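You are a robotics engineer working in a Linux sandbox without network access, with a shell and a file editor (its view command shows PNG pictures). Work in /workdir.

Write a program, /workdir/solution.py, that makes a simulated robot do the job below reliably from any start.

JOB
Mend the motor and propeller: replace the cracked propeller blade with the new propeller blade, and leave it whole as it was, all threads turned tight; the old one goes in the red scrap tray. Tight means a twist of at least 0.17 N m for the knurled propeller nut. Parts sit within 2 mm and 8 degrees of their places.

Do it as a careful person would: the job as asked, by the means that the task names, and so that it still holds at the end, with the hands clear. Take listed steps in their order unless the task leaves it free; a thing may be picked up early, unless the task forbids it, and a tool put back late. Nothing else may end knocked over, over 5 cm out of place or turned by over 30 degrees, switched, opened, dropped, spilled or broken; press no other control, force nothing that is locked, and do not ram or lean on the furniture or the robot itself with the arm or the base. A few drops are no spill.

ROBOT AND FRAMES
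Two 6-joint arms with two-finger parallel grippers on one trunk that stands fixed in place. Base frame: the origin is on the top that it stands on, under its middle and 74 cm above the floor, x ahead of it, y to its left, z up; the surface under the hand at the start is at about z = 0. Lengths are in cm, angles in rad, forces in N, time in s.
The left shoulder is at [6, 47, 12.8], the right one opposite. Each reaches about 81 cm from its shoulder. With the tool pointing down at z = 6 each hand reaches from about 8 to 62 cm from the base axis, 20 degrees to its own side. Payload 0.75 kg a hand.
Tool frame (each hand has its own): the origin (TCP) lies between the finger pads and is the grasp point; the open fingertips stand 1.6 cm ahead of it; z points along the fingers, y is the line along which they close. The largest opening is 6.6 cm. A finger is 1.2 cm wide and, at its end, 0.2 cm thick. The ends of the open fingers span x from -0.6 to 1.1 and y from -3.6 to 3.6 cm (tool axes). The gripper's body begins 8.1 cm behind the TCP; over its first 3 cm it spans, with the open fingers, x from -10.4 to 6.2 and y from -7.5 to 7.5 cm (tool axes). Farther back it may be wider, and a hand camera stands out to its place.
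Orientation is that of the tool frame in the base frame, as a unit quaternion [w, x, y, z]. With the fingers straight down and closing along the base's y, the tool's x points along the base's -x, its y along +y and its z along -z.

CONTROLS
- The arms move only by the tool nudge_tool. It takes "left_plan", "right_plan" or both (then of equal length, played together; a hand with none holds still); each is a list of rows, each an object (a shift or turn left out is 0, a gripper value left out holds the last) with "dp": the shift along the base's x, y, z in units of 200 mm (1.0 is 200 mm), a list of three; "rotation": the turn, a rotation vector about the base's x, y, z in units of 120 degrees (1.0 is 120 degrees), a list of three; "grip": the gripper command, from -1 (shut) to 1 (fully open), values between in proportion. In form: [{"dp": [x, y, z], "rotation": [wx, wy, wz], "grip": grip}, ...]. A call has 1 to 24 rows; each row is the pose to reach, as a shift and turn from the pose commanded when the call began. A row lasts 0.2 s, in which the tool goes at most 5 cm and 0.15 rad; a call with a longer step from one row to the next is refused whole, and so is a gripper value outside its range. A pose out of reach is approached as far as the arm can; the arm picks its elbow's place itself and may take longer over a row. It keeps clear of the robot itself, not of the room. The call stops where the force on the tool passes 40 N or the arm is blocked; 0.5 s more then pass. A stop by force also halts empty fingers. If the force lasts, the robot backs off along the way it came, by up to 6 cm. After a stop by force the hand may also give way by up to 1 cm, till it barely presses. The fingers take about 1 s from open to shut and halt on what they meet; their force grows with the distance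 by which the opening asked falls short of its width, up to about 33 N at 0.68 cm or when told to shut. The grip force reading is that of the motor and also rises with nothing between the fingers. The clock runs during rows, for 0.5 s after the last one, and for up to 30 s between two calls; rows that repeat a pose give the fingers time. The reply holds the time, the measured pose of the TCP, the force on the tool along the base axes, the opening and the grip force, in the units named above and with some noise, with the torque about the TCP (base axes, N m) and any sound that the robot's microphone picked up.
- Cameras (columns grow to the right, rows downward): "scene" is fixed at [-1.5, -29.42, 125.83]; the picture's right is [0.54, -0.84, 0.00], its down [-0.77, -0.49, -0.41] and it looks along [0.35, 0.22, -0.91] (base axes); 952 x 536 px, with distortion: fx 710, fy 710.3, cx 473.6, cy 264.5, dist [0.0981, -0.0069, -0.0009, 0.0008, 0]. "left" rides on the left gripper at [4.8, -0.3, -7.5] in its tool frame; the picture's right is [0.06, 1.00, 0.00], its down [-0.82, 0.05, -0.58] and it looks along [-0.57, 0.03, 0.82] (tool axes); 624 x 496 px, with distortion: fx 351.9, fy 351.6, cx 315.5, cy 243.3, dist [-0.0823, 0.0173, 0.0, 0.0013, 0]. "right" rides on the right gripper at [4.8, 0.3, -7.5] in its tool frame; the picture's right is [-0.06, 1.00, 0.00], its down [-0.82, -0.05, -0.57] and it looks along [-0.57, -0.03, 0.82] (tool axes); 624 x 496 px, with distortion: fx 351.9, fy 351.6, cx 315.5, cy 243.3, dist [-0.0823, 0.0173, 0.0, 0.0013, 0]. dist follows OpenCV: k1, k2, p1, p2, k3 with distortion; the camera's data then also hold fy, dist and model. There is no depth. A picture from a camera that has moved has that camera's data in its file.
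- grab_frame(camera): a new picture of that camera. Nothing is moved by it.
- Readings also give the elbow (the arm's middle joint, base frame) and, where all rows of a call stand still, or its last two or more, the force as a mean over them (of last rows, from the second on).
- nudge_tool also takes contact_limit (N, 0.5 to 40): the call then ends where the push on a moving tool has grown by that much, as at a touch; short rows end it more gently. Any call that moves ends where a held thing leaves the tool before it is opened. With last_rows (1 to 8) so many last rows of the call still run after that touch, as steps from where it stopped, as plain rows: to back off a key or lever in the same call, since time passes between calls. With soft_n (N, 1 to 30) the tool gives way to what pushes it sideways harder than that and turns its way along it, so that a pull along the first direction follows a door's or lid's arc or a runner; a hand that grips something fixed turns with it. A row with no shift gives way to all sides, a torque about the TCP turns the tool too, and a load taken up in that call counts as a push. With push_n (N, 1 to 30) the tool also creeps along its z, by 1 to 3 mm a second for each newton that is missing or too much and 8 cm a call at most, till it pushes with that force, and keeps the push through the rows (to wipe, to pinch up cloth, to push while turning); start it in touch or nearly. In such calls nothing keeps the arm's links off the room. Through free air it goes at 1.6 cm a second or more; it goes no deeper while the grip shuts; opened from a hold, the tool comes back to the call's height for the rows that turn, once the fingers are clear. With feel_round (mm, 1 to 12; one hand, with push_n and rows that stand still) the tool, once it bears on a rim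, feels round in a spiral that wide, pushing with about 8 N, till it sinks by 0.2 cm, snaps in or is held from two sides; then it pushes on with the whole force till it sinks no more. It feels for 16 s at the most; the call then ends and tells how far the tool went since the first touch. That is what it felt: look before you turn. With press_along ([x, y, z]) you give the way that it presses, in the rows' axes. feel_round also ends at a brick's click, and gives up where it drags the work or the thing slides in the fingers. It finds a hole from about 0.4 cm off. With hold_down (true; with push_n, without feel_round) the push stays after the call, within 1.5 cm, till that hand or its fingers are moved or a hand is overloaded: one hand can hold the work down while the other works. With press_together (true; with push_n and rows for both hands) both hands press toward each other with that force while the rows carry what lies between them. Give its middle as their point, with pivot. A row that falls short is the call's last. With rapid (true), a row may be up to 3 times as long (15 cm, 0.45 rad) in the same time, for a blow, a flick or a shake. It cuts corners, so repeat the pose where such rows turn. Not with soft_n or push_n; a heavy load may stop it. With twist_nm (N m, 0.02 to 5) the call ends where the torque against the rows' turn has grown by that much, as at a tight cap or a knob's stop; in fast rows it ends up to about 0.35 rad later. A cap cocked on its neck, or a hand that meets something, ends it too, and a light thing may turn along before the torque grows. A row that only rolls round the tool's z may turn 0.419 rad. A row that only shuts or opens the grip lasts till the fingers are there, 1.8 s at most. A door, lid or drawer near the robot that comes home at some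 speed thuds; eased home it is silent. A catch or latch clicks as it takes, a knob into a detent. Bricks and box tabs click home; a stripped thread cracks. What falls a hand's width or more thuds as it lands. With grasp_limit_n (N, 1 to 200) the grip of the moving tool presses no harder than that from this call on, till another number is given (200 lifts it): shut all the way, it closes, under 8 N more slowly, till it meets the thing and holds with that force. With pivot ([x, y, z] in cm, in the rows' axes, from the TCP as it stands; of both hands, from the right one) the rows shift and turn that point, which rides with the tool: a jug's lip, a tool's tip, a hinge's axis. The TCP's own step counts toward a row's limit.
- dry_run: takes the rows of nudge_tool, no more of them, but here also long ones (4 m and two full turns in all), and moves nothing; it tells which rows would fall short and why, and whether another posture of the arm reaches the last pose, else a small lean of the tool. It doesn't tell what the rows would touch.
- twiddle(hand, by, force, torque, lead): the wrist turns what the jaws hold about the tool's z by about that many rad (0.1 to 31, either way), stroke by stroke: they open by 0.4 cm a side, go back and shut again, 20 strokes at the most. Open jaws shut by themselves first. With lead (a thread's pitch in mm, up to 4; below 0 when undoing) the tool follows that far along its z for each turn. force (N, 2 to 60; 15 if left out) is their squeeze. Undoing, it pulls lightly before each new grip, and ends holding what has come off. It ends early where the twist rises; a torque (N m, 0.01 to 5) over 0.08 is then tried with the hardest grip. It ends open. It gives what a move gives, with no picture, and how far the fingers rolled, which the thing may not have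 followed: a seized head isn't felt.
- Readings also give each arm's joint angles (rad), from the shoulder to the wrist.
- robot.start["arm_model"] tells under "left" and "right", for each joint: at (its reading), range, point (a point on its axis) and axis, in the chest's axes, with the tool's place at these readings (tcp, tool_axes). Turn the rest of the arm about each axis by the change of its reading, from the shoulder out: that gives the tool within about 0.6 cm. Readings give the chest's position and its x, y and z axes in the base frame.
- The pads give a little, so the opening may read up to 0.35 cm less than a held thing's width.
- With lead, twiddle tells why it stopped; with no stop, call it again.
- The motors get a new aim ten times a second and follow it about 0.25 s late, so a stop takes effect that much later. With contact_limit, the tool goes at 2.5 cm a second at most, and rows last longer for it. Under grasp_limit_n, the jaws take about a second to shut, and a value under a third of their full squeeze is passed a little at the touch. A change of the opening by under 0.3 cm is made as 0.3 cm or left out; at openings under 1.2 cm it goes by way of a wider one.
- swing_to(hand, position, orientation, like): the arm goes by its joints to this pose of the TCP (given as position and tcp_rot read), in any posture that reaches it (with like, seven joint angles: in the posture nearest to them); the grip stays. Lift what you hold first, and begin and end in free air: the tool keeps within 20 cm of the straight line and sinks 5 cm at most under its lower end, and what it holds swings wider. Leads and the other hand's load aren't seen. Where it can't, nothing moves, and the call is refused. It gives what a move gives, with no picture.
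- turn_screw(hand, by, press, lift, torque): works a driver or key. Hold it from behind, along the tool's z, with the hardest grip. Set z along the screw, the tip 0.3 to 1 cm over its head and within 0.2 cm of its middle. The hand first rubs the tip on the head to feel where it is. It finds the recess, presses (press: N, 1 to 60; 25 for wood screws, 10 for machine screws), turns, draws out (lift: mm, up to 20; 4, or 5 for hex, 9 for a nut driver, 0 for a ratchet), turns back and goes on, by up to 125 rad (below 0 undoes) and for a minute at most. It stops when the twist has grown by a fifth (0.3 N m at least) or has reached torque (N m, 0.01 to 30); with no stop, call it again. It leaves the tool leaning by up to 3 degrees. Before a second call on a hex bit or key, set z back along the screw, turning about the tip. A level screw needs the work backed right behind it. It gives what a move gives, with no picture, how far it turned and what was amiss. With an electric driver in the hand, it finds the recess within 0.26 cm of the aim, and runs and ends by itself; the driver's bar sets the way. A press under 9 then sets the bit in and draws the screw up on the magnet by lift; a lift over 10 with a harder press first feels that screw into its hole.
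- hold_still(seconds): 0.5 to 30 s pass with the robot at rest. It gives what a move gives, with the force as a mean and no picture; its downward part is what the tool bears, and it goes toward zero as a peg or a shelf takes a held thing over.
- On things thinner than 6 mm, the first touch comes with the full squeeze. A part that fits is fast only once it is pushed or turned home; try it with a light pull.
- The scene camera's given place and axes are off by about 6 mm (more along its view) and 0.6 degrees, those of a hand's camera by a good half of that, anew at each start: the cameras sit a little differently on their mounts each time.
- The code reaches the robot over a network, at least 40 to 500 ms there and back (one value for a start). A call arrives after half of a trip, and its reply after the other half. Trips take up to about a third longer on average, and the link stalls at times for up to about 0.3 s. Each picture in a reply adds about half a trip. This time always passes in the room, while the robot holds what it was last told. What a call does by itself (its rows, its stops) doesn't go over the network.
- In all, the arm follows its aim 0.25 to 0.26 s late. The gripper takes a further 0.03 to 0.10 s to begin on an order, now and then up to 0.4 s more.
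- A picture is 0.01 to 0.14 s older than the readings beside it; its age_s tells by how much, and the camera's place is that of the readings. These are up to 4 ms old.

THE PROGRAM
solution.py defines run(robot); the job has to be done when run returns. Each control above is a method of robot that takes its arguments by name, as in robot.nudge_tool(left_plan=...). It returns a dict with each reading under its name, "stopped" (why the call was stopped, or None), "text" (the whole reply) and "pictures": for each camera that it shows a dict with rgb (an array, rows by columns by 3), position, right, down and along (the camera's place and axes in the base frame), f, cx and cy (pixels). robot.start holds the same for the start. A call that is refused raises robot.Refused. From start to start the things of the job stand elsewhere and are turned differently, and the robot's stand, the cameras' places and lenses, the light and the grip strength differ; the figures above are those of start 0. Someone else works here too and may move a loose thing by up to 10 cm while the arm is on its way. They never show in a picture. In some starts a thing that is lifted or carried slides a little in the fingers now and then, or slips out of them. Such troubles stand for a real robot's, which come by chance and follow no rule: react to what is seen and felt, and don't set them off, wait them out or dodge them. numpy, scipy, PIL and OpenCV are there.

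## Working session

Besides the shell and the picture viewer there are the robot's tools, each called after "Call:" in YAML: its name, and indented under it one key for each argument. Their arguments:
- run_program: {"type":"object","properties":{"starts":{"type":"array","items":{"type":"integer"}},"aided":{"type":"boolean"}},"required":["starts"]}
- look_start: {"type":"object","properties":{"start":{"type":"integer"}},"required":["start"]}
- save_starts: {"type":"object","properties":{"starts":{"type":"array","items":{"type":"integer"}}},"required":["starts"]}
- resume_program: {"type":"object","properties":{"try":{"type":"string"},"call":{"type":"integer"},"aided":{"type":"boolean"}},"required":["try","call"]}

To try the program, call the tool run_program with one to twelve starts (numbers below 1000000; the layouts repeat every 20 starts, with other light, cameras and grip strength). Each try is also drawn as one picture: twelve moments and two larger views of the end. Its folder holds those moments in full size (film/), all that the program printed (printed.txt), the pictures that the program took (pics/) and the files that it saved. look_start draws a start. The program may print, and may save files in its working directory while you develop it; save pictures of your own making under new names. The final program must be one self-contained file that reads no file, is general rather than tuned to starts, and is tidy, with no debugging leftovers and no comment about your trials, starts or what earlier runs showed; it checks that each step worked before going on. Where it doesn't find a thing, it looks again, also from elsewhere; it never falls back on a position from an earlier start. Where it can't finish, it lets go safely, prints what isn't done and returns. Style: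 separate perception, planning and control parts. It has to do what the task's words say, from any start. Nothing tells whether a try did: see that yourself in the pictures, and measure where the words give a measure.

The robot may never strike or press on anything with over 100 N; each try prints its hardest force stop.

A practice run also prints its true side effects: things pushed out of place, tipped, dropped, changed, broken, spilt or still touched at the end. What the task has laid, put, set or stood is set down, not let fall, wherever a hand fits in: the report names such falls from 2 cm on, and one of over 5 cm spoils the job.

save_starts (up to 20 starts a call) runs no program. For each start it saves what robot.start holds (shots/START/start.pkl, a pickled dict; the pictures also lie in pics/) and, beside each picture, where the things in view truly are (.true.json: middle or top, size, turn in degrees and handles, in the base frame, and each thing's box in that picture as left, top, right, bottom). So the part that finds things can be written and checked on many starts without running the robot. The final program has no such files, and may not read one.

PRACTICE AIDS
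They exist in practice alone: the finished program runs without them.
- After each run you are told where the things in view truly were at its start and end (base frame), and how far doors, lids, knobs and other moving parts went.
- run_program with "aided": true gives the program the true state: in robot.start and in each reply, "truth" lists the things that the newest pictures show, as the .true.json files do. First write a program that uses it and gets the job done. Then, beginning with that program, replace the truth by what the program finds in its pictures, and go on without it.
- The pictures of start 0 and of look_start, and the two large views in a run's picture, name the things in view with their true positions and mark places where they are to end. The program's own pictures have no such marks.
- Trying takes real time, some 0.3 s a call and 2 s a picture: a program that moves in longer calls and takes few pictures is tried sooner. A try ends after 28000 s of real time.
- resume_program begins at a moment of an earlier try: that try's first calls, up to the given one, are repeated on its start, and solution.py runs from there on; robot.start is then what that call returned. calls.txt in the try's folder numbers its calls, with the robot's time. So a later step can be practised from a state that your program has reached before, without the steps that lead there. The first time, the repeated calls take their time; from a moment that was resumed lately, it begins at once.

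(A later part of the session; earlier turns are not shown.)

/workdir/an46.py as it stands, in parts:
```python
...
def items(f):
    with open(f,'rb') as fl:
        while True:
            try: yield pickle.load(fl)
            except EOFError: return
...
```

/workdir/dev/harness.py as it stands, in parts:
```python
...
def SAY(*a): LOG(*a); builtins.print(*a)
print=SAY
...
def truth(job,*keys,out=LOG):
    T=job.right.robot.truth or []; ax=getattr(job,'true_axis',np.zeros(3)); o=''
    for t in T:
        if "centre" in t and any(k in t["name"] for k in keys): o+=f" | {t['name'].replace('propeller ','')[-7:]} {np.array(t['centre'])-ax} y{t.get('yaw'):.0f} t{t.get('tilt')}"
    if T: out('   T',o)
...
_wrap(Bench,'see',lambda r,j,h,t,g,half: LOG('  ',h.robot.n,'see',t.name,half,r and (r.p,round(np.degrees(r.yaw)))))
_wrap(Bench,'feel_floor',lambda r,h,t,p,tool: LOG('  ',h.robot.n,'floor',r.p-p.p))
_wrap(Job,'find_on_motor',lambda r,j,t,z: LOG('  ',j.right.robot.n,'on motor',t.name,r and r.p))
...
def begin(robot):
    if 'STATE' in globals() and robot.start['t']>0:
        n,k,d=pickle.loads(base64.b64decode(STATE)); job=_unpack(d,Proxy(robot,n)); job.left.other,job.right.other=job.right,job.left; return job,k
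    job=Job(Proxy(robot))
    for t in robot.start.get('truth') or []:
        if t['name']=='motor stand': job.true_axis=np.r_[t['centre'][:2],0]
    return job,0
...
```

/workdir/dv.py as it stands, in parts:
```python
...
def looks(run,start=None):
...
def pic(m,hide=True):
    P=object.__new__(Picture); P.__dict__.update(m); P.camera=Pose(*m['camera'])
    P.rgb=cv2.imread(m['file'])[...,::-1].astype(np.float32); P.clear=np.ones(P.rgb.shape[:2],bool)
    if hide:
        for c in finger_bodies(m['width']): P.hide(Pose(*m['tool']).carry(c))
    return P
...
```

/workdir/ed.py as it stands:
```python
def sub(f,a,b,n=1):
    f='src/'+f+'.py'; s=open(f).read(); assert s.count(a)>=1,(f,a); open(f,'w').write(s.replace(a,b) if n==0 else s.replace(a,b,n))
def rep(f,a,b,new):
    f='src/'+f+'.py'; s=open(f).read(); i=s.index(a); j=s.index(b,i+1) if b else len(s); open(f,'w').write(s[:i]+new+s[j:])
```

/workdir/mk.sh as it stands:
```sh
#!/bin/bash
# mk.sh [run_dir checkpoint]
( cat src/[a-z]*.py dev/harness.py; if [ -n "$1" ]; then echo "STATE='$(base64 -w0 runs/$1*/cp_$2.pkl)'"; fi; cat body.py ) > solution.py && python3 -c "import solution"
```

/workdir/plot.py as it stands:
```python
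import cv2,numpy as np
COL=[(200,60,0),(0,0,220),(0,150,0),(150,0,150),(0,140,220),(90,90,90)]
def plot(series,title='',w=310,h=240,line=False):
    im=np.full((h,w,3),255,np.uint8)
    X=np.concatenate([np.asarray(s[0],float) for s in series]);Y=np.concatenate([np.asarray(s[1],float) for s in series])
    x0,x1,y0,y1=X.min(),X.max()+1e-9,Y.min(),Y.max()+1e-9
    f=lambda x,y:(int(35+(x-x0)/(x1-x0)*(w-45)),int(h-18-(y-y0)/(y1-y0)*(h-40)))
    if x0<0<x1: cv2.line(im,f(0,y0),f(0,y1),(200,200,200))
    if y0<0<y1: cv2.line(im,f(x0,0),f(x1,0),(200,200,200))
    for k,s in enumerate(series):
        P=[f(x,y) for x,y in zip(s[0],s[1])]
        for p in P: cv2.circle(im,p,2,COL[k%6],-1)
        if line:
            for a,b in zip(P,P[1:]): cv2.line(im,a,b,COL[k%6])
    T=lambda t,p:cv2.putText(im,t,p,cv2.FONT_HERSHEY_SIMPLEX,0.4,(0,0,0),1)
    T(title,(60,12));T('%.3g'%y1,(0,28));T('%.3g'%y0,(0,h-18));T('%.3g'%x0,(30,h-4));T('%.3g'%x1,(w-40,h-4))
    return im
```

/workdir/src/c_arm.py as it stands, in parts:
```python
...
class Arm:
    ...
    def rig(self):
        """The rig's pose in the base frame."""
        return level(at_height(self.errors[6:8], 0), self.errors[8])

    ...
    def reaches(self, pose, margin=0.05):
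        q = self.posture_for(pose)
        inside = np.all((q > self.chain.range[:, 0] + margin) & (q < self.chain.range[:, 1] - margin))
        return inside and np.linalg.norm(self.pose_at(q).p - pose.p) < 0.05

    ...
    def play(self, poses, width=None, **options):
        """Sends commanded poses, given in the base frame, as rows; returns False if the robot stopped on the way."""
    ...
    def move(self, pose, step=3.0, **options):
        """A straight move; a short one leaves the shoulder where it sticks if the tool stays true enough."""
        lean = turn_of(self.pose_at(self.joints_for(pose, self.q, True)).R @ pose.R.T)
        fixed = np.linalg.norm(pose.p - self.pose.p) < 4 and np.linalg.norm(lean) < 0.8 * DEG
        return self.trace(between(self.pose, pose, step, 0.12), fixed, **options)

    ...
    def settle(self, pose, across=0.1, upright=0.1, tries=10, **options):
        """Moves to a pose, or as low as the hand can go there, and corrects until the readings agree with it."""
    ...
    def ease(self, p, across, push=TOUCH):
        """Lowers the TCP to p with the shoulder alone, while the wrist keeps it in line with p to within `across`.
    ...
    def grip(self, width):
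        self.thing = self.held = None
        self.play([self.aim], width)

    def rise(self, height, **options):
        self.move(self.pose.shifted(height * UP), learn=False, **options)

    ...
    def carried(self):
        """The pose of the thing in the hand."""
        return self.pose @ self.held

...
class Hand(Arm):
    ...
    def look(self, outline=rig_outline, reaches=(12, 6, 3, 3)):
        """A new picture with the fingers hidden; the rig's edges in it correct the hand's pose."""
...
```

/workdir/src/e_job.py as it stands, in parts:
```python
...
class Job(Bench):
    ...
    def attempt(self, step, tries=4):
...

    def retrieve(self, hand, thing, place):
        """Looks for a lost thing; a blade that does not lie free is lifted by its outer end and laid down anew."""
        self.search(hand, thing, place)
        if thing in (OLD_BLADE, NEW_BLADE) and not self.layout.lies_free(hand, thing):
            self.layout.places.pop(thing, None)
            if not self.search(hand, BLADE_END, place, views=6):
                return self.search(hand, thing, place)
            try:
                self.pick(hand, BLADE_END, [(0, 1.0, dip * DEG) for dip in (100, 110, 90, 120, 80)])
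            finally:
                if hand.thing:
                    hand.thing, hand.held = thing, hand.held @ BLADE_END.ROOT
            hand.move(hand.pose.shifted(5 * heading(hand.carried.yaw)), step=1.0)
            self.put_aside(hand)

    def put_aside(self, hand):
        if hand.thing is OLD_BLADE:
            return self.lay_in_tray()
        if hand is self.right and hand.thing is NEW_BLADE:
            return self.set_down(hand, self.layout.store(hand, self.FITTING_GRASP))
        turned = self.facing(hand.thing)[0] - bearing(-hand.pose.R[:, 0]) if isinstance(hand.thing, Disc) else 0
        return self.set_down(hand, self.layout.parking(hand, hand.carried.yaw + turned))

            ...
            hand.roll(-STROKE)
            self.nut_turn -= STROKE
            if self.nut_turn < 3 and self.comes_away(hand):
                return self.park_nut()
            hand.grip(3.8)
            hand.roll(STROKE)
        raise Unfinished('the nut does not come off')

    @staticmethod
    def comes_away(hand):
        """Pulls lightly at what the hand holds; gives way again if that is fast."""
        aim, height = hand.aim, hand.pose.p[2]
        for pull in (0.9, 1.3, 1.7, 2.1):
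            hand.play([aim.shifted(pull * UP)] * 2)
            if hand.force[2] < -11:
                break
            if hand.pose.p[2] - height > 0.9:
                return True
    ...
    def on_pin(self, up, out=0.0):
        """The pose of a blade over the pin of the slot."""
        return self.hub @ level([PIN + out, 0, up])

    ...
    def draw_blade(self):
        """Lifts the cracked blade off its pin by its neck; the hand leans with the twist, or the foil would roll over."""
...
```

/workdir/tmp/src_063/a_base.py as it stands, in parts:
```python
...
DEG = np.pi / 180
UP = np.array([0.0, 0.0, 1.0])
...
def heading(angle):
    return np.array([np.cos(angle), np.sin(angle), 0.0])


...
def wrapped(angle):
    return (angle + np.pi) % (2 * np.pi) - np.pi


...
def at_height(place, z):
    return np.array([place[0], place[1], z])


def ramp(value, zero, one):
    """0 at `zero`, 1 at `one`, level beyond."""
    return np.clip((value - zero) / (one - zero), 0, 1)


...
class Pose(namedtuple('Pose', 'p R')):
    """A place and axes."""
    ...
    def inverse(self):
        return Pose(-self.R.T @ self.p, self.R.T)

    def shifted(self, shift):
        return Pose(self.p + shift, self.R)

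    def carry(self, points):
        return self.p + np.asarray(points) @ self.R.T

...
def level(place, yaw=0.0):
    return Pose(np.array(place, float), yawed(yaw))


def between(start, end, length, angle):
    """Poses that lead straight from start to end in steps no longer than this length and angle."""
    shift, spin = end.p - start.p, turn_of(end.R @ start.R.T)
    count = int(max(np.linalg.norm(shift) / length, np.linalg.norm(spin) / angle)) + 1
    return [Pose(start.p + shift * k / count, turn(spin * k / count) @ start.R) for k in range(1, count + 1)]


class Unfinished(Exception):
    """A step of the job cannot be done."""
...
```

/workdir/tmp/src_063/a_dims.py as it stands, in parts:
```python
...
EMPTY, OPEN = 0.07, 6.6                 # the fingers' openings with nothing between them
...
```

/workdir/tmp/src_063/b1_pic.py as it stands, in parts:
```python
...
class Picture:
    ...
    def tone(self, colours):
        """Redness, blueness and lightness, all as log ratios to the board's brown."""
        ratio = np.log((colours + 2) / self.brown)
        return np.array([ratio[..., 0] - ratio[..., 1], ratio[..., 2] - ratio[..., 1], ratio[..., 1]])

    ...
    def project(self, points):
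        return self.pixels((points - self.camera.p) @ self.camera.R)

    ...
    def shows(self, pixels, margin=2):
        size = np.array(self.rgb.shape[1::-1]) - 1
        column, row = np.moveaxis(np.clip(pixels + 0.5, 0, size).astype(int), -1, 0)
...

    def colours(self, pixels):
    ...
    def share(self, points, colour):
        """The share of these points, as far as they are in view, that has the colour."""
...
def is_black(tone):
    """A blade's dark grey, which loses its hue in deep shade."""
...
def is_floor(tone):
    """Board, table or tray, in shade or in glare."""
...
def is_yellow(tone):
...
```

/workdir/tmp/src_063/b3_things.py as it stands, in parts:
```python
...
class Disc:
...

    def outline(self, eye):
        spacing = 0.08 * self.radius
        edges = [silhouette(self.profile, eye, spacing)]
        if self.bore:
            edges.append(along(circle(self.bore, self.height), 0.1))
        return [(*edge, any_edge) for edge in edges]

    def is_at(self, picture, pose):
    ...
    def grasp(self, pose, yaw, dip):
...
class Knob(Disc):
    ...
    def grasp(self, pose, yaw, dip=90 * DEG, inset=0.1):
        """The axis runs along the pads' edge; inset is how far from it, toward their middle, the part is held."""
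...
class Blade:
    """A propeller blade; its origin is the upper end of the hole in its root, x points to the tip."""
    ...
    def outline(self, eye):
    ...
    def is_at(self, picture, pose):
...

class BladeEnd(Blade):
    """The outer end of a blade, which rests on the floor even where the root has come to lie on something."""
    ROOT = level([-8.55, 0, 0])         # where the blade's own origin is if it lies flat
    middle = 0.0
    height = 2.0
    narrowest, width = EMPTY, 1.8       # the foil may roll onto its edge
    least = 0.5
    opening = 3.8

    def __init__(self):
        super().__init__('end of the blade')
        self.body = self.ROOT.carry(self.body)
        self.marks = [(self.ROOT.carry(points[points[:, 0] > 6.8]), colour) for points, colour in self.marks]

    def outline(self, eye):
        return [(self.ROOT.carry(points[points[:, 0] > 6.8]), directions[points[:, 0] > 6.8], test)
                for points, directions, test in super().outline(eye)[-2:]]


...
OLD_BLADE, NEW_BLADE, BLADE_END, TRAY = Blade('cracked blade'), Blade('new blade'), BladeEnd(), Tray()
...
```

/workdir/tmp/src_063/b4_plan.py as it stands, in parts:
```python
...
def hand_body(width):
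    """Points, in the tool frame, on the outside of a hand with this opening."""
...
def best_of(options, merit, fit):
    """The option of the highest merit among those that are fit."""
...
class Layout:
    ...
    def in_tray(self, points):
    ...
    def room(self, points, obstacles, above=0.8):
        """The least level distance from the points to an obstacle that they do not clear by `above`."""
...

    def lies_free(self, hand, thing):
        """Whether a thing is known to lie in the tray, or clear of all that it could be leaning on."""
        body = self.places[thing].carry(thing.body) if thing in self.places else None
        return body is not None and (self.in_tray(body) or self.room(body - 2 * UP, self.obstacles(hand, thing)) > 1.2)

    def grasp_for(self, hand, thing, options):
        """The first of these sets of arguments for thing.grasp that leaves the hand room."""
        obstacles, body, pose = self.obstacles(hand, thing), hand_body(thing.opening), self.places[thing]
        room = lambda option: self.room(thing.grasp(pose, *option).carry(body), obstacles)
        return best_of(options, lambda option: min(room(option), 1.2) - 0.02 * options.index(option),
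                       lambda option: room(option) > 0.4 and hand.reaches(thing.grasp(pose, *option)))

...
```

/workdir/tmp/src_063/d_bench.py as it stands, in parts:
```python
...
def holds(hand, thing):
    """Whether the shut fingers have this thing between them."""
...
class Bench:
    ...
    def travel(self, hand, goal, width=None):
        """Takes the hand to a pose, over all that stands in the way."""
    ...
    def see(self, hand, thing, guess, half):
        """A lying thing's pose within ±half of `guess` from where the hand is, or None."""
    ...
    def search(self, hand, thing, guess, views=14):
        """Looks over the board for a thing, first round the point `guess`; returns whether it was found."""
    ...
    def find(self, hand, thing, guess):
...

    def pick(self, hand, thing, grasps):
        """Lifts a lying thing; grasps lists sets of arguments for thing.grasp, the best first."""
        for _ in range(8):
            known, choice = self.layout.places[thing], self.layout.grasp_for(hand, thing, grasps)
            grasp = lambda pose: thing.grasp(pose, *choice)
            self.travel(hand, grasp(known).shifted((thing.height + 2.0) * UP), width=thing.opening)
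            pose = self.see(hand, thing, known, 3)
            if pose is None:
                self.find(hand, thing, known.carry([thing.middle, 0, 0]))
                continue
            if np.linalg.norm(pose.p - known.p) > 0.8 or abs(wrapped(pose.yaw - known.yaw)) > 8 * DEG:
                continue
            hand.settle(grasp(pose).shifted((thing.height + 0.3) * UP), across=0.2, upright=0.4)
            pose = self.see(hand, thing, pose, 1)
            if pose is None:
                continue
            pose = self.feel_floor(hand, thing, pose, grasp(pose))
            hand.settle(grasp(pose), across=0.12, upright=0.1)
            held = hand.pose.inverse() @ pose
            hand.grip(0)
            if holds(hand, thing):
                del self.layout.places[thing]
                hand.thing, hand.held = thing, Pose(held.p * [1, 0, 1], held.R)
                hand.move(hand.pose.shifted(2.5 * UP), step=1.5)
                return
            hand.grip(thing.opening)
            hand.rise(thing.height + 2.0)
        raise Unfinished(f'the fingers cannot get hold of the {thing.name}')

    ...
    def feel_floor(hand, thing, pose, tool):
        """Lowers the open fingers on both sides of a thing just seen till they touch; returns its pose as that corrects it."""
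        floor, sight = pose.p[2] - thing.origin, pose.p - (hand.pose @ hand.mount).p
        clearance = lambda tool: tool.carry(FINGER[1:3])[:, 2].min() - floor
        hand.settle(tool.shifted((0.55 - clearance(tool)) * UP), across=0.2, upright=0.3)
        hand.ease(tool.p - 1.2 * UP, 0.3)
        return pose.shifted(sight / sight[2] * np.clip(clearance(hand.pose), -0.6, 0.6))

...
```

```bash
cd /workdir && python3 - <<'E'
exec(open('ed.py').read())
rep('d_bench','    def pick(self','    @staticmethod\n    def feel_floor','''    def close_in(self, hand, thing, grasps):
        """Brings the open fingers right over a lying thing; returns its pose and the tool's pose for it.

        grasps lists sets of arguments for thing.grasp, the best first.
        """
        for _ in range(7):
            known, choice = self.layout.places[thing], self.layout.grasp_for(hand, thing, grasps)
            self.travel(hand, thing.grasp(known, *choice).shifted((thing.height + 2.0) * UP), width=thing.opening)
            pose = self.see(hand, thing, known, 3)
            if pose is None:
                self.find(hand, thing, known.carry([thing.middle, 0, 0]))
            elif np.linalg.norm(pose.p - known.p) < 0.8 and abs(wrapped(pose.yaw - known.yaw)) < 8 * DEG:
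                hand.settle(thing.grasp(pose, *choice).shifted((thing.height + 0.3) * UP), across=0.2, upright=0.4)
                pose = self.see(hand, thing, pose, 1)
                if pose is not None:
                    return pose, thing.grasp(pose, *choice)
        raise Unfinished(f'the {thing.name} is not where it seemed to be')

    def pick(self, hand, thing, grasps):
        """Lifts a lying thing."""
        for _ in range(4):
            pose, tool = self.close_in(hand, thing, grasps)
            error = self.feel_floor(hand, thing, pose, tool)
            hand.settle(tool.shifted(error), across=0.12, upright=0.1)
            held = hand.pose.inverse() @ pose.shifted(error)
            hand.grip(0)
            if holds(hand, thing):
                del self.layout.places[thing]
                hand.thing, hand.held = thing, Pose(held.p * [1, 0, 1], held.R)
                hand.move(hand.pose.shifted(2.5 * UP), step=1.5)
                return
            hand.grip(thing.opening)
            hand.rise(thing.height + 2.0)
        raise Unfinished(f'the fingers cannot get hold of the {thing.name}')

    def drag_free(self, hand):
        """Sets the shut fingertips on a blade's outer end and draws it out into the open."""
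        _, tool = self.close_in(hand, BLADE_END, [(0.3, 0.4, dip * DEG) for dip in (90, 100, 110, 80, 120)])
        shift = hand.rig.R @ self.layout.way_out(hand, tool)
        hand.grip(0)
        hand.settle(tool.shifted(0.7 * UP), across=0.2, upright=0.3)
        hand.ease(tool.p - 1.2 * UP, 0.3)
        hand.play(between(hand.aim, hand.aim.shifted(shift), 0.4, 0.1))
        hand.rise(4)

''')
sub('d_bench','till they touch; returns its pose as that corrects it."""','till they touch; returns how far off it was seen."""')
sub('d_bench','return pose.shifted(sight / sight[2] * np.clip(clearance(hand.pose), -0.6, 0.6))','return sight / sight[2] * np.clip(clearance(hand.pose), -0.6, 0.6)')
rep('e_job','    def retrieve(','    def put_aside','''    def retrieve(self, hand, thing, place):
        """Looks for a lost thing; a blade whose root cannot be got at is drawn out into the open."""
        for _ in range(2):
            self.search(hand, thing, place)
            if not isinstance(thing, Blade) or self.layout.lies_free(hand, thing):
                return
            self.layout.places.pop(thing, None)
            if not self.search(hand, BLADE_END, place, views=6):
                break
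            self.drag_free(hand)
            place = hand.pinch - BLADE_END.OUT / 2 * heading(self.layout.places.pop(BLADE_END).yaw)
        self.search(hand, thing, place)

''')
rep('b4_plan','    def lies_free(','    def grasp_for','''    def lies_free(self, hand, blade):
        """Whether a blade is known to lie in the tray, or with its root clear of all that it could be leaning on."""
        if blade not in self.places:
            return False
        body = self.places[blade].carry(blade.body)
        return self.in_tray(body) or self.room(body[blade.body[:, 0] < 2.5] - 2 * UP, self.obstacles(hand, blade)) > 1.5

    def way_out(self, hand, tool):
        """The shift of a blade, under the fingers at its outer end, that gives it the most room."""
        obstacles, end = self.obstacles(hand, BLADE_END), self.places[BLADE_END]
        fingers, body = tool.carry(hand_body(0)), end.carry(BLADE_END.body) - 2 * UP
        shifts = [far * heading(end.yaw + turned * DEG) for far in (2, 3, 4, 5, 6) for turned in range(-90, 91, 15)]
        return best_of(shifts, lambda shift: min(self.room(body + shift, obstacles), 2.2) - 0.05 * np.linalg.norm(shift),
                       lambda shift: hand.reaches(tool.shifted(shift)) and all(
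                           self.room(fingers + share * shift, obstacles) > 0.7 for share in np.linspace(0.2, 1, 5)))

''')
rep('b3_things','class BladeEnd','    def outline(self, eye):\n        return [(self.ROOT','''class BladeEnd(Blade):
    """The outer end of a blade, which rests on the floor even where the root has come to lie on something."""
    OUT = 8.55                          # how far its origin is from the blade's own
    ROOT = level([-OUT, 0, 0])
    middle = 0.0
    height = 2.0
    least = 0.5
    opening = 2.2

    def __init__(self):
        super().__init__('end of the blade')
        self.body = self.ROOT.carry(self.body)
        self.marks = [(self.ROOT.carry(points[points[:, 0] > 6.8]), colour) for points, colour in self.marks]

''')
sub('dev/../../dev/harness'.replace('dev/../../dev/','../dev/'),"'floor',r.p-p.p))","'floor',r))")
E
cat > body.py <<'E'
def run(robot):
    job,k=begin(robot); h=job.right
    job.draw_blade(); h.held=h.held@Pose(np.zeros(3),Blade.TWIST.T)
    for up,out,yaw in ((4.5,2.5,0),(1.6,1.3,0),(5,0,-20),(5,4,-30),(1.4,0,0),(3,1,10)):
        job.travel(h,job.on_pin(5,out)@level([0,0,0],yaw*DEG)@h.held.inverse()); h.look()
        h.settle(job.on_pin(up,out)@level([0,0,0],yaw*DEG)@h.held.inverse(),across=.2,upright=.2)
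        place=h.carried.carry([3.5,0,0]); h.grip(2.8); h.rise(4,width=OPEN); P=h.look()
        SAY('drop',up,out,yaw,h.robot.n,OLD_BLADE.is_at(P,job.on_pin(0))); truth(job,'cracked',out=SAY)
        try:
            try: job.retrieve(h,OLD_BLADE,place); truth(job,'cracked',out=SAY)
            except Mishap as m: SAY(m); job.attempt(job.recover,3)
            job.attempt(job.scrap_blade); truth(job,'cracked',out=SAY)
        except Exception as e:
            SAY('FAILED',h.robot.n,repr(e),'|'.join(f'{f.name}:{f.lineno}' for f in traceback.extract_tb(e.__traceback__))); return
        if OLD_BLADE not in job.layout.places: return
        job.pick(h,OLD_BLADE,[(0.33, 0.52, dip * DEG) for dip in (100, 90, 110, 80, 70, 120)])
E
grep -n "'floor'" dev/harness.py; ./mk.sh 063_start122 11
```

```text
54:_wrap(Bench,'feel_floor',lambda r,h,t,p,tool: LOG('  ',h.robot.n,'floor',r))
```

Call:
resume_program:
  try: "063_start122"
  call: 276
  aided: true

```text
start 122: the program ran to its end; ended at 602 s after 72 calls; force stops 0; side effects: motor bell is still touched; prop blade is still touched; prop blade is still touched; prop blade old was dropped, not set down; picture: runs/066_start122/film.png
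truly, at the start (base frame, cm): black cross mount middle [33.0, -1.5, 4.8], turned -90.0 degrees; red motor bell middle [33.0, -1.5, 8.8], turned -90.0 degrees; silver drive collar middle [33.0, -1.5, 8.2], turned -90.0 degrees; grey propeller hub middle [33.0, -1.5, 9.2], turned 180.0 degrees; propeller blade middle [41.5, 16.4, 1.5], turned -90.0 degrees; propeller blade middle [36.1, -6.8, 9.3], turned -60.0 degrees; propeller blade middle [36.1, 3.8, 9.3], turned 60.0 degrees; blue hub plate middle [33.0, -1.5, 10.1], turned -90.0 degrees; white spinner back plate middle [33.0, -1.5, 10.9], turned -90.0 degrees; orange spinner middle [33.0, -1.5, 13.3], turned -90.0 degrees; cracked propeller blade middle [26.9, -1.5, 9.3], turned -180.0 degrees; red scrap tray top [45.5, -20.5, 1.6], turned 90.0 degrees; motor stand middle [33.0, -1.5, 3.0], turned -90.0 degrees; motor building board middle [37.0, -1.5, 0.6], turned -90.0 degrees; red scrap tray middle [45.5, -20.5, 2.3], turned -90.0 degrees; motor leaflet middle [66.5, 1.6, 13.3], turned -89.0 degrees
truly, at the end (base frame, cm): black cross mount middle [33.0, -1.3, 4.8], turned -90.0 degrees; red motor bell middle [32.9, -1.2, 8.8], turned 31.0 degrees; silver drive collar middle [32.9, -1.2, 8.2], turned 32.0 degrees; grey propeller hub middle [32.9, -1.2, 9.2], turned -59.0 degrees; propeller blade middle [15.7, -19.6, 0.3], turned -89.0 degrees; propeller blade middle [35.7, 4.2, 9.1], turned 64.0 degrees; propeller blade middle [26.8, -1.2, 9.1], turned 179.0 degrees; blue hub plate middle [23.5, -13.9, 1.6], turned 30.0 degrees; white spinner back plate middle [31.9, -20.5, 1.7], turned 30.0 degrees; brass washer middle [31.2, -27.1, 1.5], turned 30.0 degrees; knurled propeller nut middle [25.6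, -19.8, 1.8], turned 101.0 degrees; orange spinner middle [23.8, -25.6, 3.7], turned 29.0 degrees; cracked propeller blade middle [43.2, -6.8, 1.5], turned -95.0 degrees; red scrap tray top [45.5, -20.4, 1.6], turned 90.0 degrees; motor stand middle [33.0, -1.3, 3.0], turned -90.0 degrees; motor building board middle [37.0, -1.4, 0.6], turned -90.0 degrees
drop 4.5 2.5 0 306 False
   T  | d blade [10.2 -5.3  1.5] y-94 t175
   T  | d blade [10.2 -5.3  1.5] y-94 t175
FAILED 348 Unfinished('the cracked blade is not where it seemed to be') run:2041|attempt:1392|scrap_blade:1698|pick:1301|close_in:1296
```

```bash
cd /workdir && grep -A40 "^drop" runs/066_start122/log.txt | cut -c1-150; ls runs/066_start122/pics | tail -30 | grep png | tr '\n' ' '; sed -n 60,90p dv.py
```

```text
drop 4.5 2.5 0 306 False
   T  | d blade [10.2 -5.3  1.5] y-94 t175
   308 see cracked blade 20 (array([10.58, -0.67,  2.08]), -96)
   T  | d blade [10.2 -5.3  1.5] y-94 t175
     spot cracked blade 0.25 [10.83  0.08  2.07]
   311 see cracked blade 3 None
   314 see cracked blade 20 (array([10.57, -0.65,  2.08]), -95)
     spot cracked blade 0.37 [10.82  0.1   2.07]
   317 see cracked blade 3 None
   320 see cracked blade 20 (array([10.59, -0.67,  2.08]), -95)
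     spot cracked blade 0.29 [10.84  0.08  2.07]
   323 see cracked blade 3 None
   325 see cracked blade 20 (array([10.59, -0.68,  2.08]), -95)
     spot cracked blade 0.25 [10.09  0.07  2.07]
   328 see cracked blade 3 None
   331 see cracked blade 20 (array([10.59, -0.67,  2.08]), -95)
     spot cracked blade 0.26 [10.84  0.08  2.07]
   334 see cracked blade 3 None
   336 see cracked blade 20 (array([10.61, -0.68,  2.08]), -96)
     spot cracked blade 0.2 [10.86  0.07  2.07]
   339 see cracked blade 3 None
   342 see cracked blade 20 (array([10.61, -0.67,  2.08]), -96)
     spot cracked blade 0.33 [10.86  0.08  2.07]
   345 see cracked blade 3 None
   348 see cracked blade 20 (array([10.62, -0.68,  2.08]), -96)
FAILED 348 Unfinished('the cracked blade is not where it seemed to be') run:2041|attempt:1392|scrap_blade:1698|pick:1301|close_in:1296
356_right.png 359_right.png 363_right.png 366_right.png 369_right.png 372_right.png 375_right.png 378_right.png 381_right.png 384_right.png 386_right.png 390_right.png 393_right.png 396_right.png 399_right.png     files=sorted([f for f in glob.glob(d+'/pics/*.png') if not os.path.basename(f).startswith('000')],key=lambda f:int(os.path.basename(f).split('_')[0]))
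    for i,m in enumerate(out.values()): m['file']=files[m['k']-1] if 'k' in m else files[i+len(files)-len(out)]
    return out
def pic(m,hide=True):
    P=object.__new__(Picture); P.__dict__.update(m); P.camera=Pose(*m['camera'])
    P.rgb=cv2.imread(m['file'])[...,::-1].astype(np.float32); P.clear=np.ones(P.rgb.shape[:2],bool)
    if hide:
        for c in finger_bodies(m['width']): P.hide(Pose(*m['tool']).carry(c))
    return P
def view(run,ns,start=None,cols=3,scale=0.7,crop=None,fn=None):
    A=looks(run,start); ims=[]
    for n in (ns if not isinstance(ns,range) else [n for n in A if n in ns]):
        P=pic(A[n]); im=P.rgb[...,::-1].astype(np.uint8) if fn is None else fn(P)
        if crop: im=im[crop[1]:crop[3],crop[0]:crop[2]]
        im=cv2.resize(np.ascontiguousarray(im),None,fx=scale,fy=scale,interpolation=cv2.INTER_CUBIC if scale>1 else cv2.INTER_AREA)
        cv2.putText(im,str(n),(4,14),cv2.FONT_HERSHEY_SIMPLEX,0.5,(0,255,0),1); ims.append(im)
    mont(ims,'tmp/m.png',cols)
```

```bash
cd /workdir && python3 - <<'E'
from PIL import Image
d='runs/066_start122/pics/'
ims=[Image.open(d+f+'.png').convert('RGB') for f in ('396_right','399_right')]
W=Image.new('RGB',(1248,496))
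for i,im in enumerate(ims): W.paste(im,((i%2)*624,(i//2)*496))
W.save('tmp/m.png')
E
```

```text
(no output)
```

View /workdir/tmp/m.png

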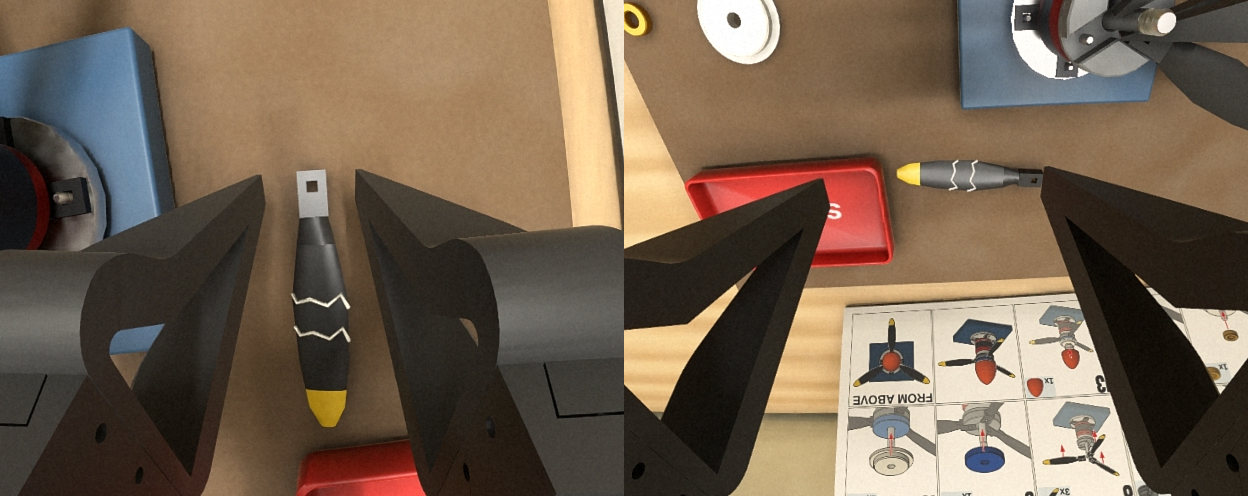

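```bash
cd /workdir && sed -n 1,175p src/b1_pic.py; grep -h "spot" runs/063*/log.txt runs/052*/log.txt | awk '{ $1=""; print}' | sed 's/\[.*//' | sort | uniq | awk '{v=$NF; $NF=""; a[$0]=a[$0]" "v} END {for(k in a) print k, a[k]}'
```

```text
# ---------------------------------------------------------------------------
# Perception: pictures, colours and edges
# ---------------------------------------------------------------------------
class Picture:
    """A picture with its lens and the camera's pose."""

    def __init__(self, shot):
        self.rgb = shot['rgb'].astype(np.float32)
        self.focal = np.array([shot['f'], shot.get('fy', shot['f'])])
        self.centre = np.array([shot['cx'], shot['cy']])
        self.dist = np.array(shot.get('dist', np.zeros(5)), float)
        axes = Rotation.from_matrix(np.array([shot['right'], shot['down'], shot['along']]).T).as_matrix()
        self.camera = Pose(np.array(shot['position'], float), axes)
        self.clear = np.ones(self.rgb.shape[:2], bool)
        self.brown = np.array([120.0, 92.0, 69.0])

    def balance(self, known):
        """Finds the board's brown; where the camera has shown it before, only its brightness is taken anew."""
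        if known is not None:
            self.brown = known
        smooth = cv2.GaussianBlur(self.rgb, (0, 0), 0.8)
        red, blue, light = self.tone(smooth)
        if known is None:
            board = (np.hypot(red, blue) < 0.2) & (abs(light) < 0.4)
        else:
            top = np.stack(np.meshgrid(np.arange(BOARD[0] + 1, BOARD[1]), np.arange(1 - BOARD[2], BOARD[2]), [BOARD_TOP]), -1)
            board = (np.hypot(red, blue) < 0.07) & (abs(light) < 0.5) & self.covered(top.reshape(-1, 3))
        if board.sum() > 2000:
            self.brown = np.median(smooth[board] + 2, 0) if known is None else known * np.exp(np.median(light[board]))

    def tone(self, colours):
        """Redness, blueness and lightness, all as log ratios to the board's brown."""
        ratio = np.log((colours + 2) / self.brown)
        return np.array([ratio[..., 0] - ratio[..., 1], ratio[..., 2] - ratio[..., 1], ratio[..., 1]])

    def pixels(self, seen):
        """Pixels of points that are given in the camera's axes."""
        depth = np.maximum(seen[..., 2], 1e-3)
        x, y = seen[..., 0] / depth, seen[..., 1] / depth
        k1, k2, p1, p2, k3 = self.dist
        r2 = np.minimum(x * x + y * y, 2.0)
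        gain = 1 + r2 * (k1 + r2 * (k2 + r2 * k3))
        return np.stack([x * gain + 2 * p1 * x * y + p2 * (r2 + 2 * x * x),
                         y * gain + 2 * p2 * x * y + p1 * (r2 + 2 * y * y)], -1) * self.focal + self.centre

    def project(self, points):
        return self.pixels((points - self.camera.p) @ self.camera.R)

    def covered(self, points):
        """The pixels that the convex body with these corners takes up."""
        seen, mask = self.camera.inverse().carry(points), np.zeros(self.clear.shape, np.uint8)
        pixels = np.round(self.pixels(seen[seen[:, 2] > 1])).astype(np.int32)
        return cv2.fillConvexPoly(mask, cv2.convexHull(pixels), 1) > 0 if len(pixels) else mask > 0

    def hide(self, points):
        self.clear = self.clear & ~self.covered(points)

    def shows(self, pixels, margin=2):
        size = np.array(self.rgb.shape[1::-1]) - 1
        column, row = np.moveaxis(np.clip(pixels + 0.5, 0, size).astype(int), -1, 0)
        return np.all((pixels > margin) & (pixels < size - margin), -1) & self.clear[row, column]

    def colours(self, pixels):
        pixels = pixels.astype(np.float32)
        return cv2.remap(self.rgb, pixels[..., 0], pixels[..., 1], cv2.INTER_LINEAR, borderMode=cv2.BORDER_REPLICATE)

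    def share(self, points, colour):
        """The share of these points, as far as they are in view, that has the colour."""
        pixels = self.project(points)[None]
        shown = self.shows(pixels)
        return (colour(self.tone(self.colours(pixels))) * shown).sum() / max(shown.sum(), 0.2 * len(points))

    def plan_view(self, middle, half, cell):
        """A level square round `middle` as the picture shows it: its points, their tones and which are in view."""
        steps = np.arange(-half, half + cell / 2, cell)
        points = middle + np.stack(np.meshgrid(steps, steps, [0.0]), -1)[:, :, 0]
        pixels = self.project(points)
        return points, self.tone(self.colours(pixels)), self.shows(pixels)

    def seek(self, pixels, normals, reach, test):
        """Along each outward normal, the distance to the edge that `test` likes best, and how much it does."""
        steps = np.arange(-np.ceil(reach) - 4, np.ceil(reach) + 5)
        line = pixels[:, None] + normals[:, None] * steps[:, None]
        beside = normals[:, None, ::-1] * [1, -1]
        profile = sum(self.colours(line + k * beside) for k in (-1, 0, 1)) / 3
        sums, at = np.cumsum(np.pad(profile, ((0, 0), (1, 0), (0, 0))), 1), np.arange(4, len(steps) - 4)
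        inner, outer = (sums[:, at] - sums[:, at - 3]) / 3, (sums[:, at + 4] - sums[:, at + 1]) / 3
        liking = test(self.tone(inner), self.tone(outer)) * self.shows(line[:, at], 4)
        contrast = np.linalg.norm(np.log((inner + 10) / (outer + 10)), axis=2)
        best = np.argmax(liking * contrast ** 0.5 * (1 - 0.3 * (steps[at] / (reach + 1)) ** 2), 1)
        offset = steps[at][best]
        for _ in range(2):
            near = self.colours(pixels[:, None] + normals[:, None] * (offset[:, None] + np.arange(-3.5, 3.6, 0.5))[..., None])
            inner, outer = near[:, :3].mean(1), near[:, -3:].mean(1)
            share = ((near[:, 3:-3].mean(1) - outer) * (inner - outer)).sum(1) / (((inner - outer) ** 2).sum(1) + 1e-3)
            offset = offset + np.clip((share - 0.5) * 4.5, -1.5, 1.5)
        return offset, liking[np.arange(len(pixels)), best]


def is_board(tone):
    return ramp(np.hypot(tone[0], tone[1]), 0.22, 0.14) * ramp(tone[2], -0.9, -0.65) * ramp(tone[2], 0.6, 0.45)


def is_blue(tone):
    return ramp(tone[1] - tone[0], 0.5, 0.75)


def is_grey(tone):
    return ramp(tone[1] - tone[0], 0.1, 0.22) * ramp(tone[1] - tone[0], 0.8, 0.6)


def is_black(tone):
    """A blade's dark grey, which loses its hue in deep shade."""
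    return np.maximum(is_grey(tone), ramp(tone[2], -0.8, -1.1) * ramp(tone[1] - tone[0], -0.1, 0.05))


def is_white(tone):
    return is_grey(tone) * ramp(tone[2], -0.1, 0.25)


def is_steel(tone):
    return np.maximum(is_grey(tone), ramp(tone[2], 0.3, 0.6) * ramp(np.hypot(tone[0], tone[1]), 0.5, 0.4))


def is_orange(tone):
    return ramp(tone[0], 0.25, 0.45) * ramp(tone[0] + tone[1], 0.6, 0.4)


def is_red(tone):
    return ramp(tone[0], 0.25, 0.4) * ramp(tone[0] + tone[1], 0.35, 0.55)


def is_floor(tone):
    """Board, table or tray, in shade or in glare."""
    brown = ramp(np.hypot(tone[0], tone[1]), 0.22, 0.14) * ramp(tone[2], -1.5, -1.2)
    glaring = ramp(np.hypot(tone[0] + 0.15, tone[1]), 0.22, 0.14) * ramp(tone[2], 0.3, 0.45)
    return np.maximum.reduce([brown, glaring, is_red(tone)])


def is_brass(tone):
    return ramp(tone[1], -0.2, -0.4) * ramp(tone[0], 0.4, 0.25)


def is_yellow(tone):
    glaring = ramp(tone[0] + tone[1], -0.18, -0.3) * ramp(tone[2], 0.3, 0.45)
    return np.maximum(ramp(tone[1], -0.15, -0.4) * ramp(tone[0], 0.25, 0.1) * ramp(tone[2], 0.0, 0.25), glaring)


def edge_of(colour):
    return lambda inner, outer: colour(inner) * (1 - colour(outer))


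def any_edge(inner, outer):
    return ramp(np.linalg.norm(inner - outer, axis=0), 0.04, 0.2)


def darker_edge(inner, outer):
    return ramp(outer[2] - inner[2], 0.05, 0.3)


def lighter_edge(inner, outer):
    return darker_edge(outer, inner)


def red_edge(inner, outer):
    return is_red(inner) * ramp(inner[0] + inner[2] - outer[0] - outer[2], 0.2, 0.6)


def board_edge(inner, outer):
    return is_board(inner) * ramp(outer[2] - inner[2], 0.15, 0.28) * ramp(np.hypot(*(outer - inner)[:2]), 0.2, 0.13)


def stand_edge(inner, outer):
    return is_blue(inner) * is_board(outer)

new blade 0.0   None
spinner   0.1 0.49
new blade   0.0 0.37 0.4 0.42 0.53 0.55 0.57 0.58 0.6 0.69 0.72 0.73
nut   0.7 0.71 0.74
cracked blade   0.71
```

```bash
cd /workdir && sed -n 45,60p dv.py; cat > an47.py <<'E'
exec(open('/workdir/dv.py').read())
A=looks('066',122)
for n in (311,345,348):
    P=pic(A[n]); pose=level([10.6,-0.67,2.07],-95*DEG)
    for x in (0.7,2,3,4.5,6,7.5):
        px=P.project(pose.carry(np.array([[x,-.3,-.2],[x,.3,-.2],[x,1.8,-.8]])))[None]; t=P.tone(P.colours(px))
        print(n,x,P.colours(px)[0].round(),t[:,0].T.round(2).tolist(),is_black(t).round(1),is_floor(t).round(1)) if n==345 else 0
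    print(P.brown)
    for pts,c in NEW_BLADE.marks: print(n,c.__name__,P.share(pose.carry(pts)+[0,0,-0.37],c))
E
python3 an47.py 2>&1 | tr -d '\n' | sed 's/345 /\n345 /g; s/311 /\n311 /g; s/348 /\n348 /g'; grep -B2 -A1 "spot new blade 0.[345]" runs/063*/log.txt runs/052*/log.txt | cut -c1-130
```

```text
def cropat(P,im,pt,h,k=2):
    u=((P.project(np.array(pt,float))+.5)*k).astype(int); im=np.pad(im,((h,h),(h,h),(0,0))); u=np.clip(u,0,np.array(im.shape[1::-1])-2*h); return np.ascontiguousarray(im[u[1]:u[1]+2*h,u[0]:u[0]+2*h])
def ypr(R): return Rotation.from_matrix(R).as_euler('ZYX',degrees=True)
def fingers(P):
    T=Pose(*P.tool)
    for s in (1,-1):
        pts=np.vstack([FINGER,FINGER[1:3]+[0,0.2,0],[[-1.6,1.3,-2.9],[1.6,4.5,-2.5],[-1.5,6,-3]]])
        P.hide(T.p+(pts*[1,s,1]+[0,s*P.width/2,0])@T.R.T)
def looks(run,start=None):
    d=glob.glob(f'runs/{run}_start{"*" if start is None else start}')[0]; out={}
    with open(d+'/looks.pkl','rb') as f:
        while True:
            try: m=pickle.load(f)
            except EOFError: break
            m['dir']=d; out[m['n']]=m
    files=sorted([f for f in glob.glob(d+'/pics/*.png') if not os.path.basename(f).startswith('000')],key=lambda f:int(os.path.basename(f).split('_')[0]))
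[159.92 126.75  92.91]
311 is_black 0.9166666666666666
311 is_yellow 0.001023871513704459
311 is_floor 0.8065477308336195
345 0.7 [[168. 166. 160.] [174. 172. 167.] [ 58.  47.  41.]] [[-0.2199999988079071, 0.2800000011920929, 0.23999999463558197], [-0.2199999988079071, 0.2800000011920929, 0.27000001072883606], [-0.029999999329447746, 0.17000000178813934, -0.9900000095367432]] [[1.  1.  0.9]] [[0.  0.  0.6]]
345 2 [[ 56.  53.  49.] [113. 112. 109.] [ 86.  66.  45.]] [[-0.18000000715255737, 0.23999999463558197, -0.8799999952316284], [-0.2199999988079071, 0.2800000011920929, -0.15000000596046448], [0.019999999552965164, -0.05999999865889549, -0.6600000262260437]] [[1. 1. 0.]] [[0. 0. 1.]]
345 3 [[66. 65. 60.] [79. 79. 75.] [91. 71. 47.]] [[-0.2199999988079071, 0.23999999463558197, -0.6800000071525574], [-0.23000000417232513, 0.25999999046325684, -0.49000000953674316], [0.009999999776482582, -0.10000000149011612, -0.5899999737739563]] [[1. 1. 0.]] [[0. 0. 1.]]
345 4.5 [[51. 46. 39.] [69. 67. 58.] [84. 64. 44.]] [[-0.15000000596046448, 0.15000000596046448, -1.0099999904632568], [-0.20999999344348907, 0.1599999964237213, -0.6499999761581421], [0.029999999329447746, -0.03999999910593033, -0.699999988079071]] [[1. 1. 0.]] [[0.1 0.  1. ]]
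345 6 [[ 43.  40.  38.] [206. 199. 180.] [ 77.  60.  39.]] [[-0.17000000178813934, 0.27000001072883606, -1.149999976158142], [-0.1899999976158142, 0.20999999344348907, 0.41999998688697815], [0.019999999552965164, -0.10000000149011612, -0.7599999904632568]] [[1. 1. 0.]] [[0. 0. 1.]]
345 7.5 [[33. 30. 24.] [38. 34. 31.] [84. 67. 47.]] [[-0.1599999964237213, 0.10999999940395355, -1.4199999570846558], [-0.14000000059604645, 0.20000000298023224, -1.2899999618530273], [-0.019999999552965164, -0.029999999329447746, -0.6399999856948853]] [[1. 1. 0.]] [[0.1 0.  1. ]][166.87 132.26  96.95]
345 is_black 0.9166666666666666
345 is_yellow 0.020728749533494312
345 is_floor 0.8162082174549932[138.71 109.94  80.59]
348 is_black 0.9583333333333334
348 is_yellow 1.0
348 is_floor 0.912613762749566runs/063_start120/log.txt-     spot new blade 0.0 None
runs/063_start120/log.txt-   14 see new blade 3 None
runs/063_start120/log.txt:     spot new blade 0.57 [11.75 15.75  2.07]
runs/063_start120/log.txt-   17 see new blade 20 (array([11.19, 15.08,  2.08]), -102)
--
runs/052_start100/log.txt-[2] bring the new blade within reach of the right hand #7 t2 p5
runs/052_start100/log.txt-   10 see new blade 20 (array([ 8.57, 22.64,  2.08]), -91)
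runs/052_start100/log.txt:     spot new blade 0.58 [ 8.57 23.14  2.07]
runs/052_start100/log.txt-   14 see new blade 3 (array([ 8.6 , 22.77,  2.07]), -90)
runs/052_start100/log.txt:     spot new blade 0.37 [ 9.6  23.27  2.07]
runs/052_start100/log.txt-   16 see new blade 1 None
runs/052_start100/log.txt:     spot new blade 0.53 [ 8.85 23.02  2.07]
runs/052_start100/log.txt-   18 see new blade 3 (array([ 8.64, 22.83,  2.07]), -90)
runs/052_start100/log.txt:     spot new blade 0.4 [ 8.64 23.33  2.07]
runs/052_start100/log.txt-   20 see new blade 1 None
runs/052_start100/log.txt:     spot new blade 0.55 [ 8.89 22.83  2.07]
runs/052_start100/log.txt-   22 see new blade 3 (array([ 8.61, 23.07,  2.07]), -90)
runs/052_start100/log.txt-   24 UNSETTLED [ 0.13 -0.15  0.25] [ 3.9 -2.5  0.7]
runs/052_start100/log.txt:     spot new blade 0.42 [ 9.36 23.57  2.07]
runs/052_start100/log.txt-   25 see new blade 1 (array([ 8.94, 23.08,  2.07]), -93)
```

```bash
cd /workdir && cat > an47.py <<'E'
exec(open('/workdir/dv.py').read())
A=looks('066',122)
for n in (311,345):
    P=pic(A[n]); pose=level([10.6,-0.67,2.07],-95*DEG)
    for z in (-.37,-.75):
      for x in (8.5,9,9.5,10):
        px=P.project(pose.carry(np.array([[x,0,z]])))[None]; t=P.tone(P.colours(px))
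        print(n,z,x,px.round().ravel(),P.colours(px)[0].round(),t[:,0].T.astype(float).round(2),is_yellow(t).round(1))
# tips of all lying new blades in 063
for s in range(120,132):
    A=looks('063',s); out=[]
    for n,m in A.items():
        for t in m['truth'] or []:
            if t['name']=='propeller blade' and t['centre'][2]<2:
                ax=np.array([33,-6.5 if s%20 in(1,3,11,18) else -1.5,0]); c=np.array(t['centre'])-ax
                tip=at_height(c+4.8*heading(t['yaw']*DEG),c[2]-.2); P=pic(m); px=P.project(tip[None])[None]
                if P.shows(px)[0,0] and np.linalg.norm(tip-P.camera.p)<22:
                    tt=P.tone(P.colours(px)); tb=P.tone(P.colours(P.project((tip+[1.6,0,0])[None])[None]))
                    out.append(f"{tt[:,0,0].astype(float).round(2)}{is_yellow(tt)[0,0]:.1f}")
    print(s,' '.join(out[:8]))
E
python3 an47.py 2>&1
```

```text
311 -0.37 8.5 [321. 396.] [[158. 121.  22.]] [[ 0.03 -1.33 -0.03]] [[0.]]
311 -0.37 9 [321. 407.] [[155. 119.  21.]] [[ 0.02 -1.34 -0.04]] [[0.]]
311 -0.37 9.5 [322. 418.] [[153. 117.  19.]] [[ 0.03 -1.44 -0.06]] [[0.]]
311 -0.37 10 [323. 429.] [[60. 45. 29.]] [[ 0.04 -0.11 -0.99]] [[0.]]
311 -0.75 8.5 [321. 391.] [[160. 129.  35.]] [[-0.02 -0.95  0.04]] [[0.1]]
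311 -0.75 9 [322. 402.] [[156. 121.  22.]] [[ 0.02 -1.3  -0.03]] [[0.]]
311 -0.75 9.5 [322. 413.] [[156. 119.  19.]] [[ 0.04 -1.46 -0.05]] [[0.]]
311 -0.75 10 [323. 424.] [[156. 120.  24.]] [[ 0.03 -1.23 -0.04]] [[0.]]
345 -0.37 8.5 [324. 395.] [[170. 135.  25.]] [[-0.   -1.32  0.04]] [[0.1]]
345 -0.37 9 [324. 406.] [[166. 130.  24.]] [[ 0.01 -1.32 -0.  ]] [[0.]]
345 -0.37 9.5 [325. 417.] [[166. 127.  22.]] [[ 0.03 -1.37 -0.02]] [[0.]]
345 -0.37 10 [326. 428.] [[71. 52. 26.]] [[ 0.06 -0.36 -0.89]] [[0.]]
345 -0.75 8.5 [324. 390.] [[107.  84.  25.]] [[ 0.01 -0.86 -0.43]] [[0.]]
345 -0.75 9 [324. 401.] [[166. 130.  24.]] [[ 0.01 -1.33 -0.  ]] [[0.]]
345 -0.75 9.5 [325. 412.] [[169. 131.  23.]] [[ 0.02 -1.36  0.01]] [[0.]]
345 -0.75 10 [326. 423.] [[163. 125.  17.]] [[ 0.03 -1.58 -0.04]] [[0.]]
120 [-0.02 -1.36  0.71]1.0 [-0.03 -1.46  0.7 ]1.0 [-0.06 -1.3   0.97]1.0 [-0.04 -1.38  0.86]1.0 [-0.04 -0.86  0.54]1.0 [-0.03 -1.61  0.69]1.0 [-0.03 -1.37  0.64]1.0 [-0.02 -1.34  0.6 ]1.0
121 [-0.03 -1.19  0.74]1.0 [-0.03 -1.24  0.73]1.0 [-0.05 -1.19  0.98]1.0 [-0.04 -1.22  0.94]1.0 [-0.05 -0.75  0.67]1.0 [-0.03 -1.35  0.73]1.0 [-0.05 -1.38  0.71]1.0
122 [-0.05 -1.21  0.74]1.0 [-0.04 -1.26  0.73]1.0 [-0.04 -1.21  0.87]1.0 [-0.04 -1.26  0.84]1.0 [-0.04 -0.67  0.58]1.0 [-0.04 -1.59  0.64]1.0 [-0.03 -1.61  0.57]1.0
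123 [-0.05 -1.19  0.68]1.0 [-0.06 -1.19  0.71]1.0 [-0.07 -1.14  0.89]1.0 [-0.07 -1.22  0.87]1.0 [-0.05 -0.72  0.56]1.0 [-0.05 -1.34  0.73]1.0 [-0.04 -1.46  0.72]1.0
124 [-0.05 -1.23  0.76]1.0 [-0.05 -1.26  0.74]1.0 [-0.04 -1.19  0.83]1.0 [-0.12 -1.2   0.96]1.0 [-0.04 -1.25  0.87]1.0 [-0.04 -0.76  0.69]1.0 [-0.03 -1.25  0.69]1.0 [-0.03 -1.36  0.65]1.0
125 [-0.17 -0.8   0.75]1.0 [-0.21 -0.79  0.76]1.0 [-0.11 -0.92  0.95]1.0 [-0.06 -1.3   0.83]1.0 [-0.06 -0.78  0.44]1.0 [-0.04 -1.48  0.53]1.0 [-0.03 -1.25  0.55]1.0
126 [-0.04 -1.34  0.75]1.0 [-0.05 -1.33  0.78]1.0 [0.02 0.02 0.01]0.0 [-0.   -0.02  0.25]0.0 [ 0.01 -0.01  0.21]0.0 [-0.05 -0.89  0.54]1.0 [-0.03 -0.53  0.43]1.0 [-0.03 -0.58  0.41]1.0
127 [-0.05 -1.2   0.75]1.0 [-0.12 -1.17  0.83]1.0 [-0.11 -0.97  1.  ]1.0 [-0.06 -1.18  0.88]1.0 [-0.03 -1.59  0.6 ]1.0 [-0.04 -1.57  0.62]1.0
128 [-0.1  -0.96  0.7 ]1.0 [-0.1  -0.96  0.69]1.0 [-0.13 -0.72  0.93]1.0 [-0.09 -1.03  0.83]1.0 [-0.04 -0.7   0.49]1.0 [-0.06 -1.54  0.55]1.0 [-0.06 -1.53  0.6 ]1.0
129 [-0.09 -0.93  0.74]1.0 [-0.09 -0.94  0.75]1.0 [-0.16 -1.    0.93]1.0 [-0.08 -1.13  0.87]1.0 [-0.04 -0.78  0.52]1.0 [-0.04 -1.47  0.55]1.0 [-0.04 -1.38  0.49]1.0
130 [-0.06 -1.52  0.75]1.0 [-0.14 -1.21  0.81]1.0 [-0.05 -1.42  0.87]1.0 [-0.04 -1.37  0.85]1.0 [-0.05 -0.72  0.48]1.0 [-0.04 -1.65  0.65]1.0 [-0.04 -1.69  0.65]1.0
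131 [-0.11 -0.85  0.71]1.0 [-0.13 -0.78  0.76]1.0 [-0.1  -0.98  0.87]1.0 [-0.08 -1.08  0.81]1.0 [-0.04 -1.23  0.48]1.0 [-0.05 -0.6   0.46]1.0 [-0.04 -0.23  0.42]0.6
```

```bash
cd /workdir && python3 - <<'E'
exec(open('ed.py').read())
rep('b1_pic','def is_yellow','def edge_of','''def is_yellow(tone):
    """A blade's tip: in plain light, dull in the shade or washed out by glare."""
    plain = ramp(tone[1], -0.15, -0.4) * ramp(tone[2], 0.0, 0.25)
    shaded = ramp(tone[1], -0.7, -1.0) * ramp(tone[2], -0.7, -0.4)
    glaring = ramp(tone[0] + tone[1], -0.18, -0.3) * ramp(tone[2], 0.3, 0.45)
    return np.maximum(np.maximum(plain, shaded) * ramp(tone[0], 0.25, 0.1), glaring)


''')
E
./mk.sh 063_start122 11
```

```text
(no output)
```

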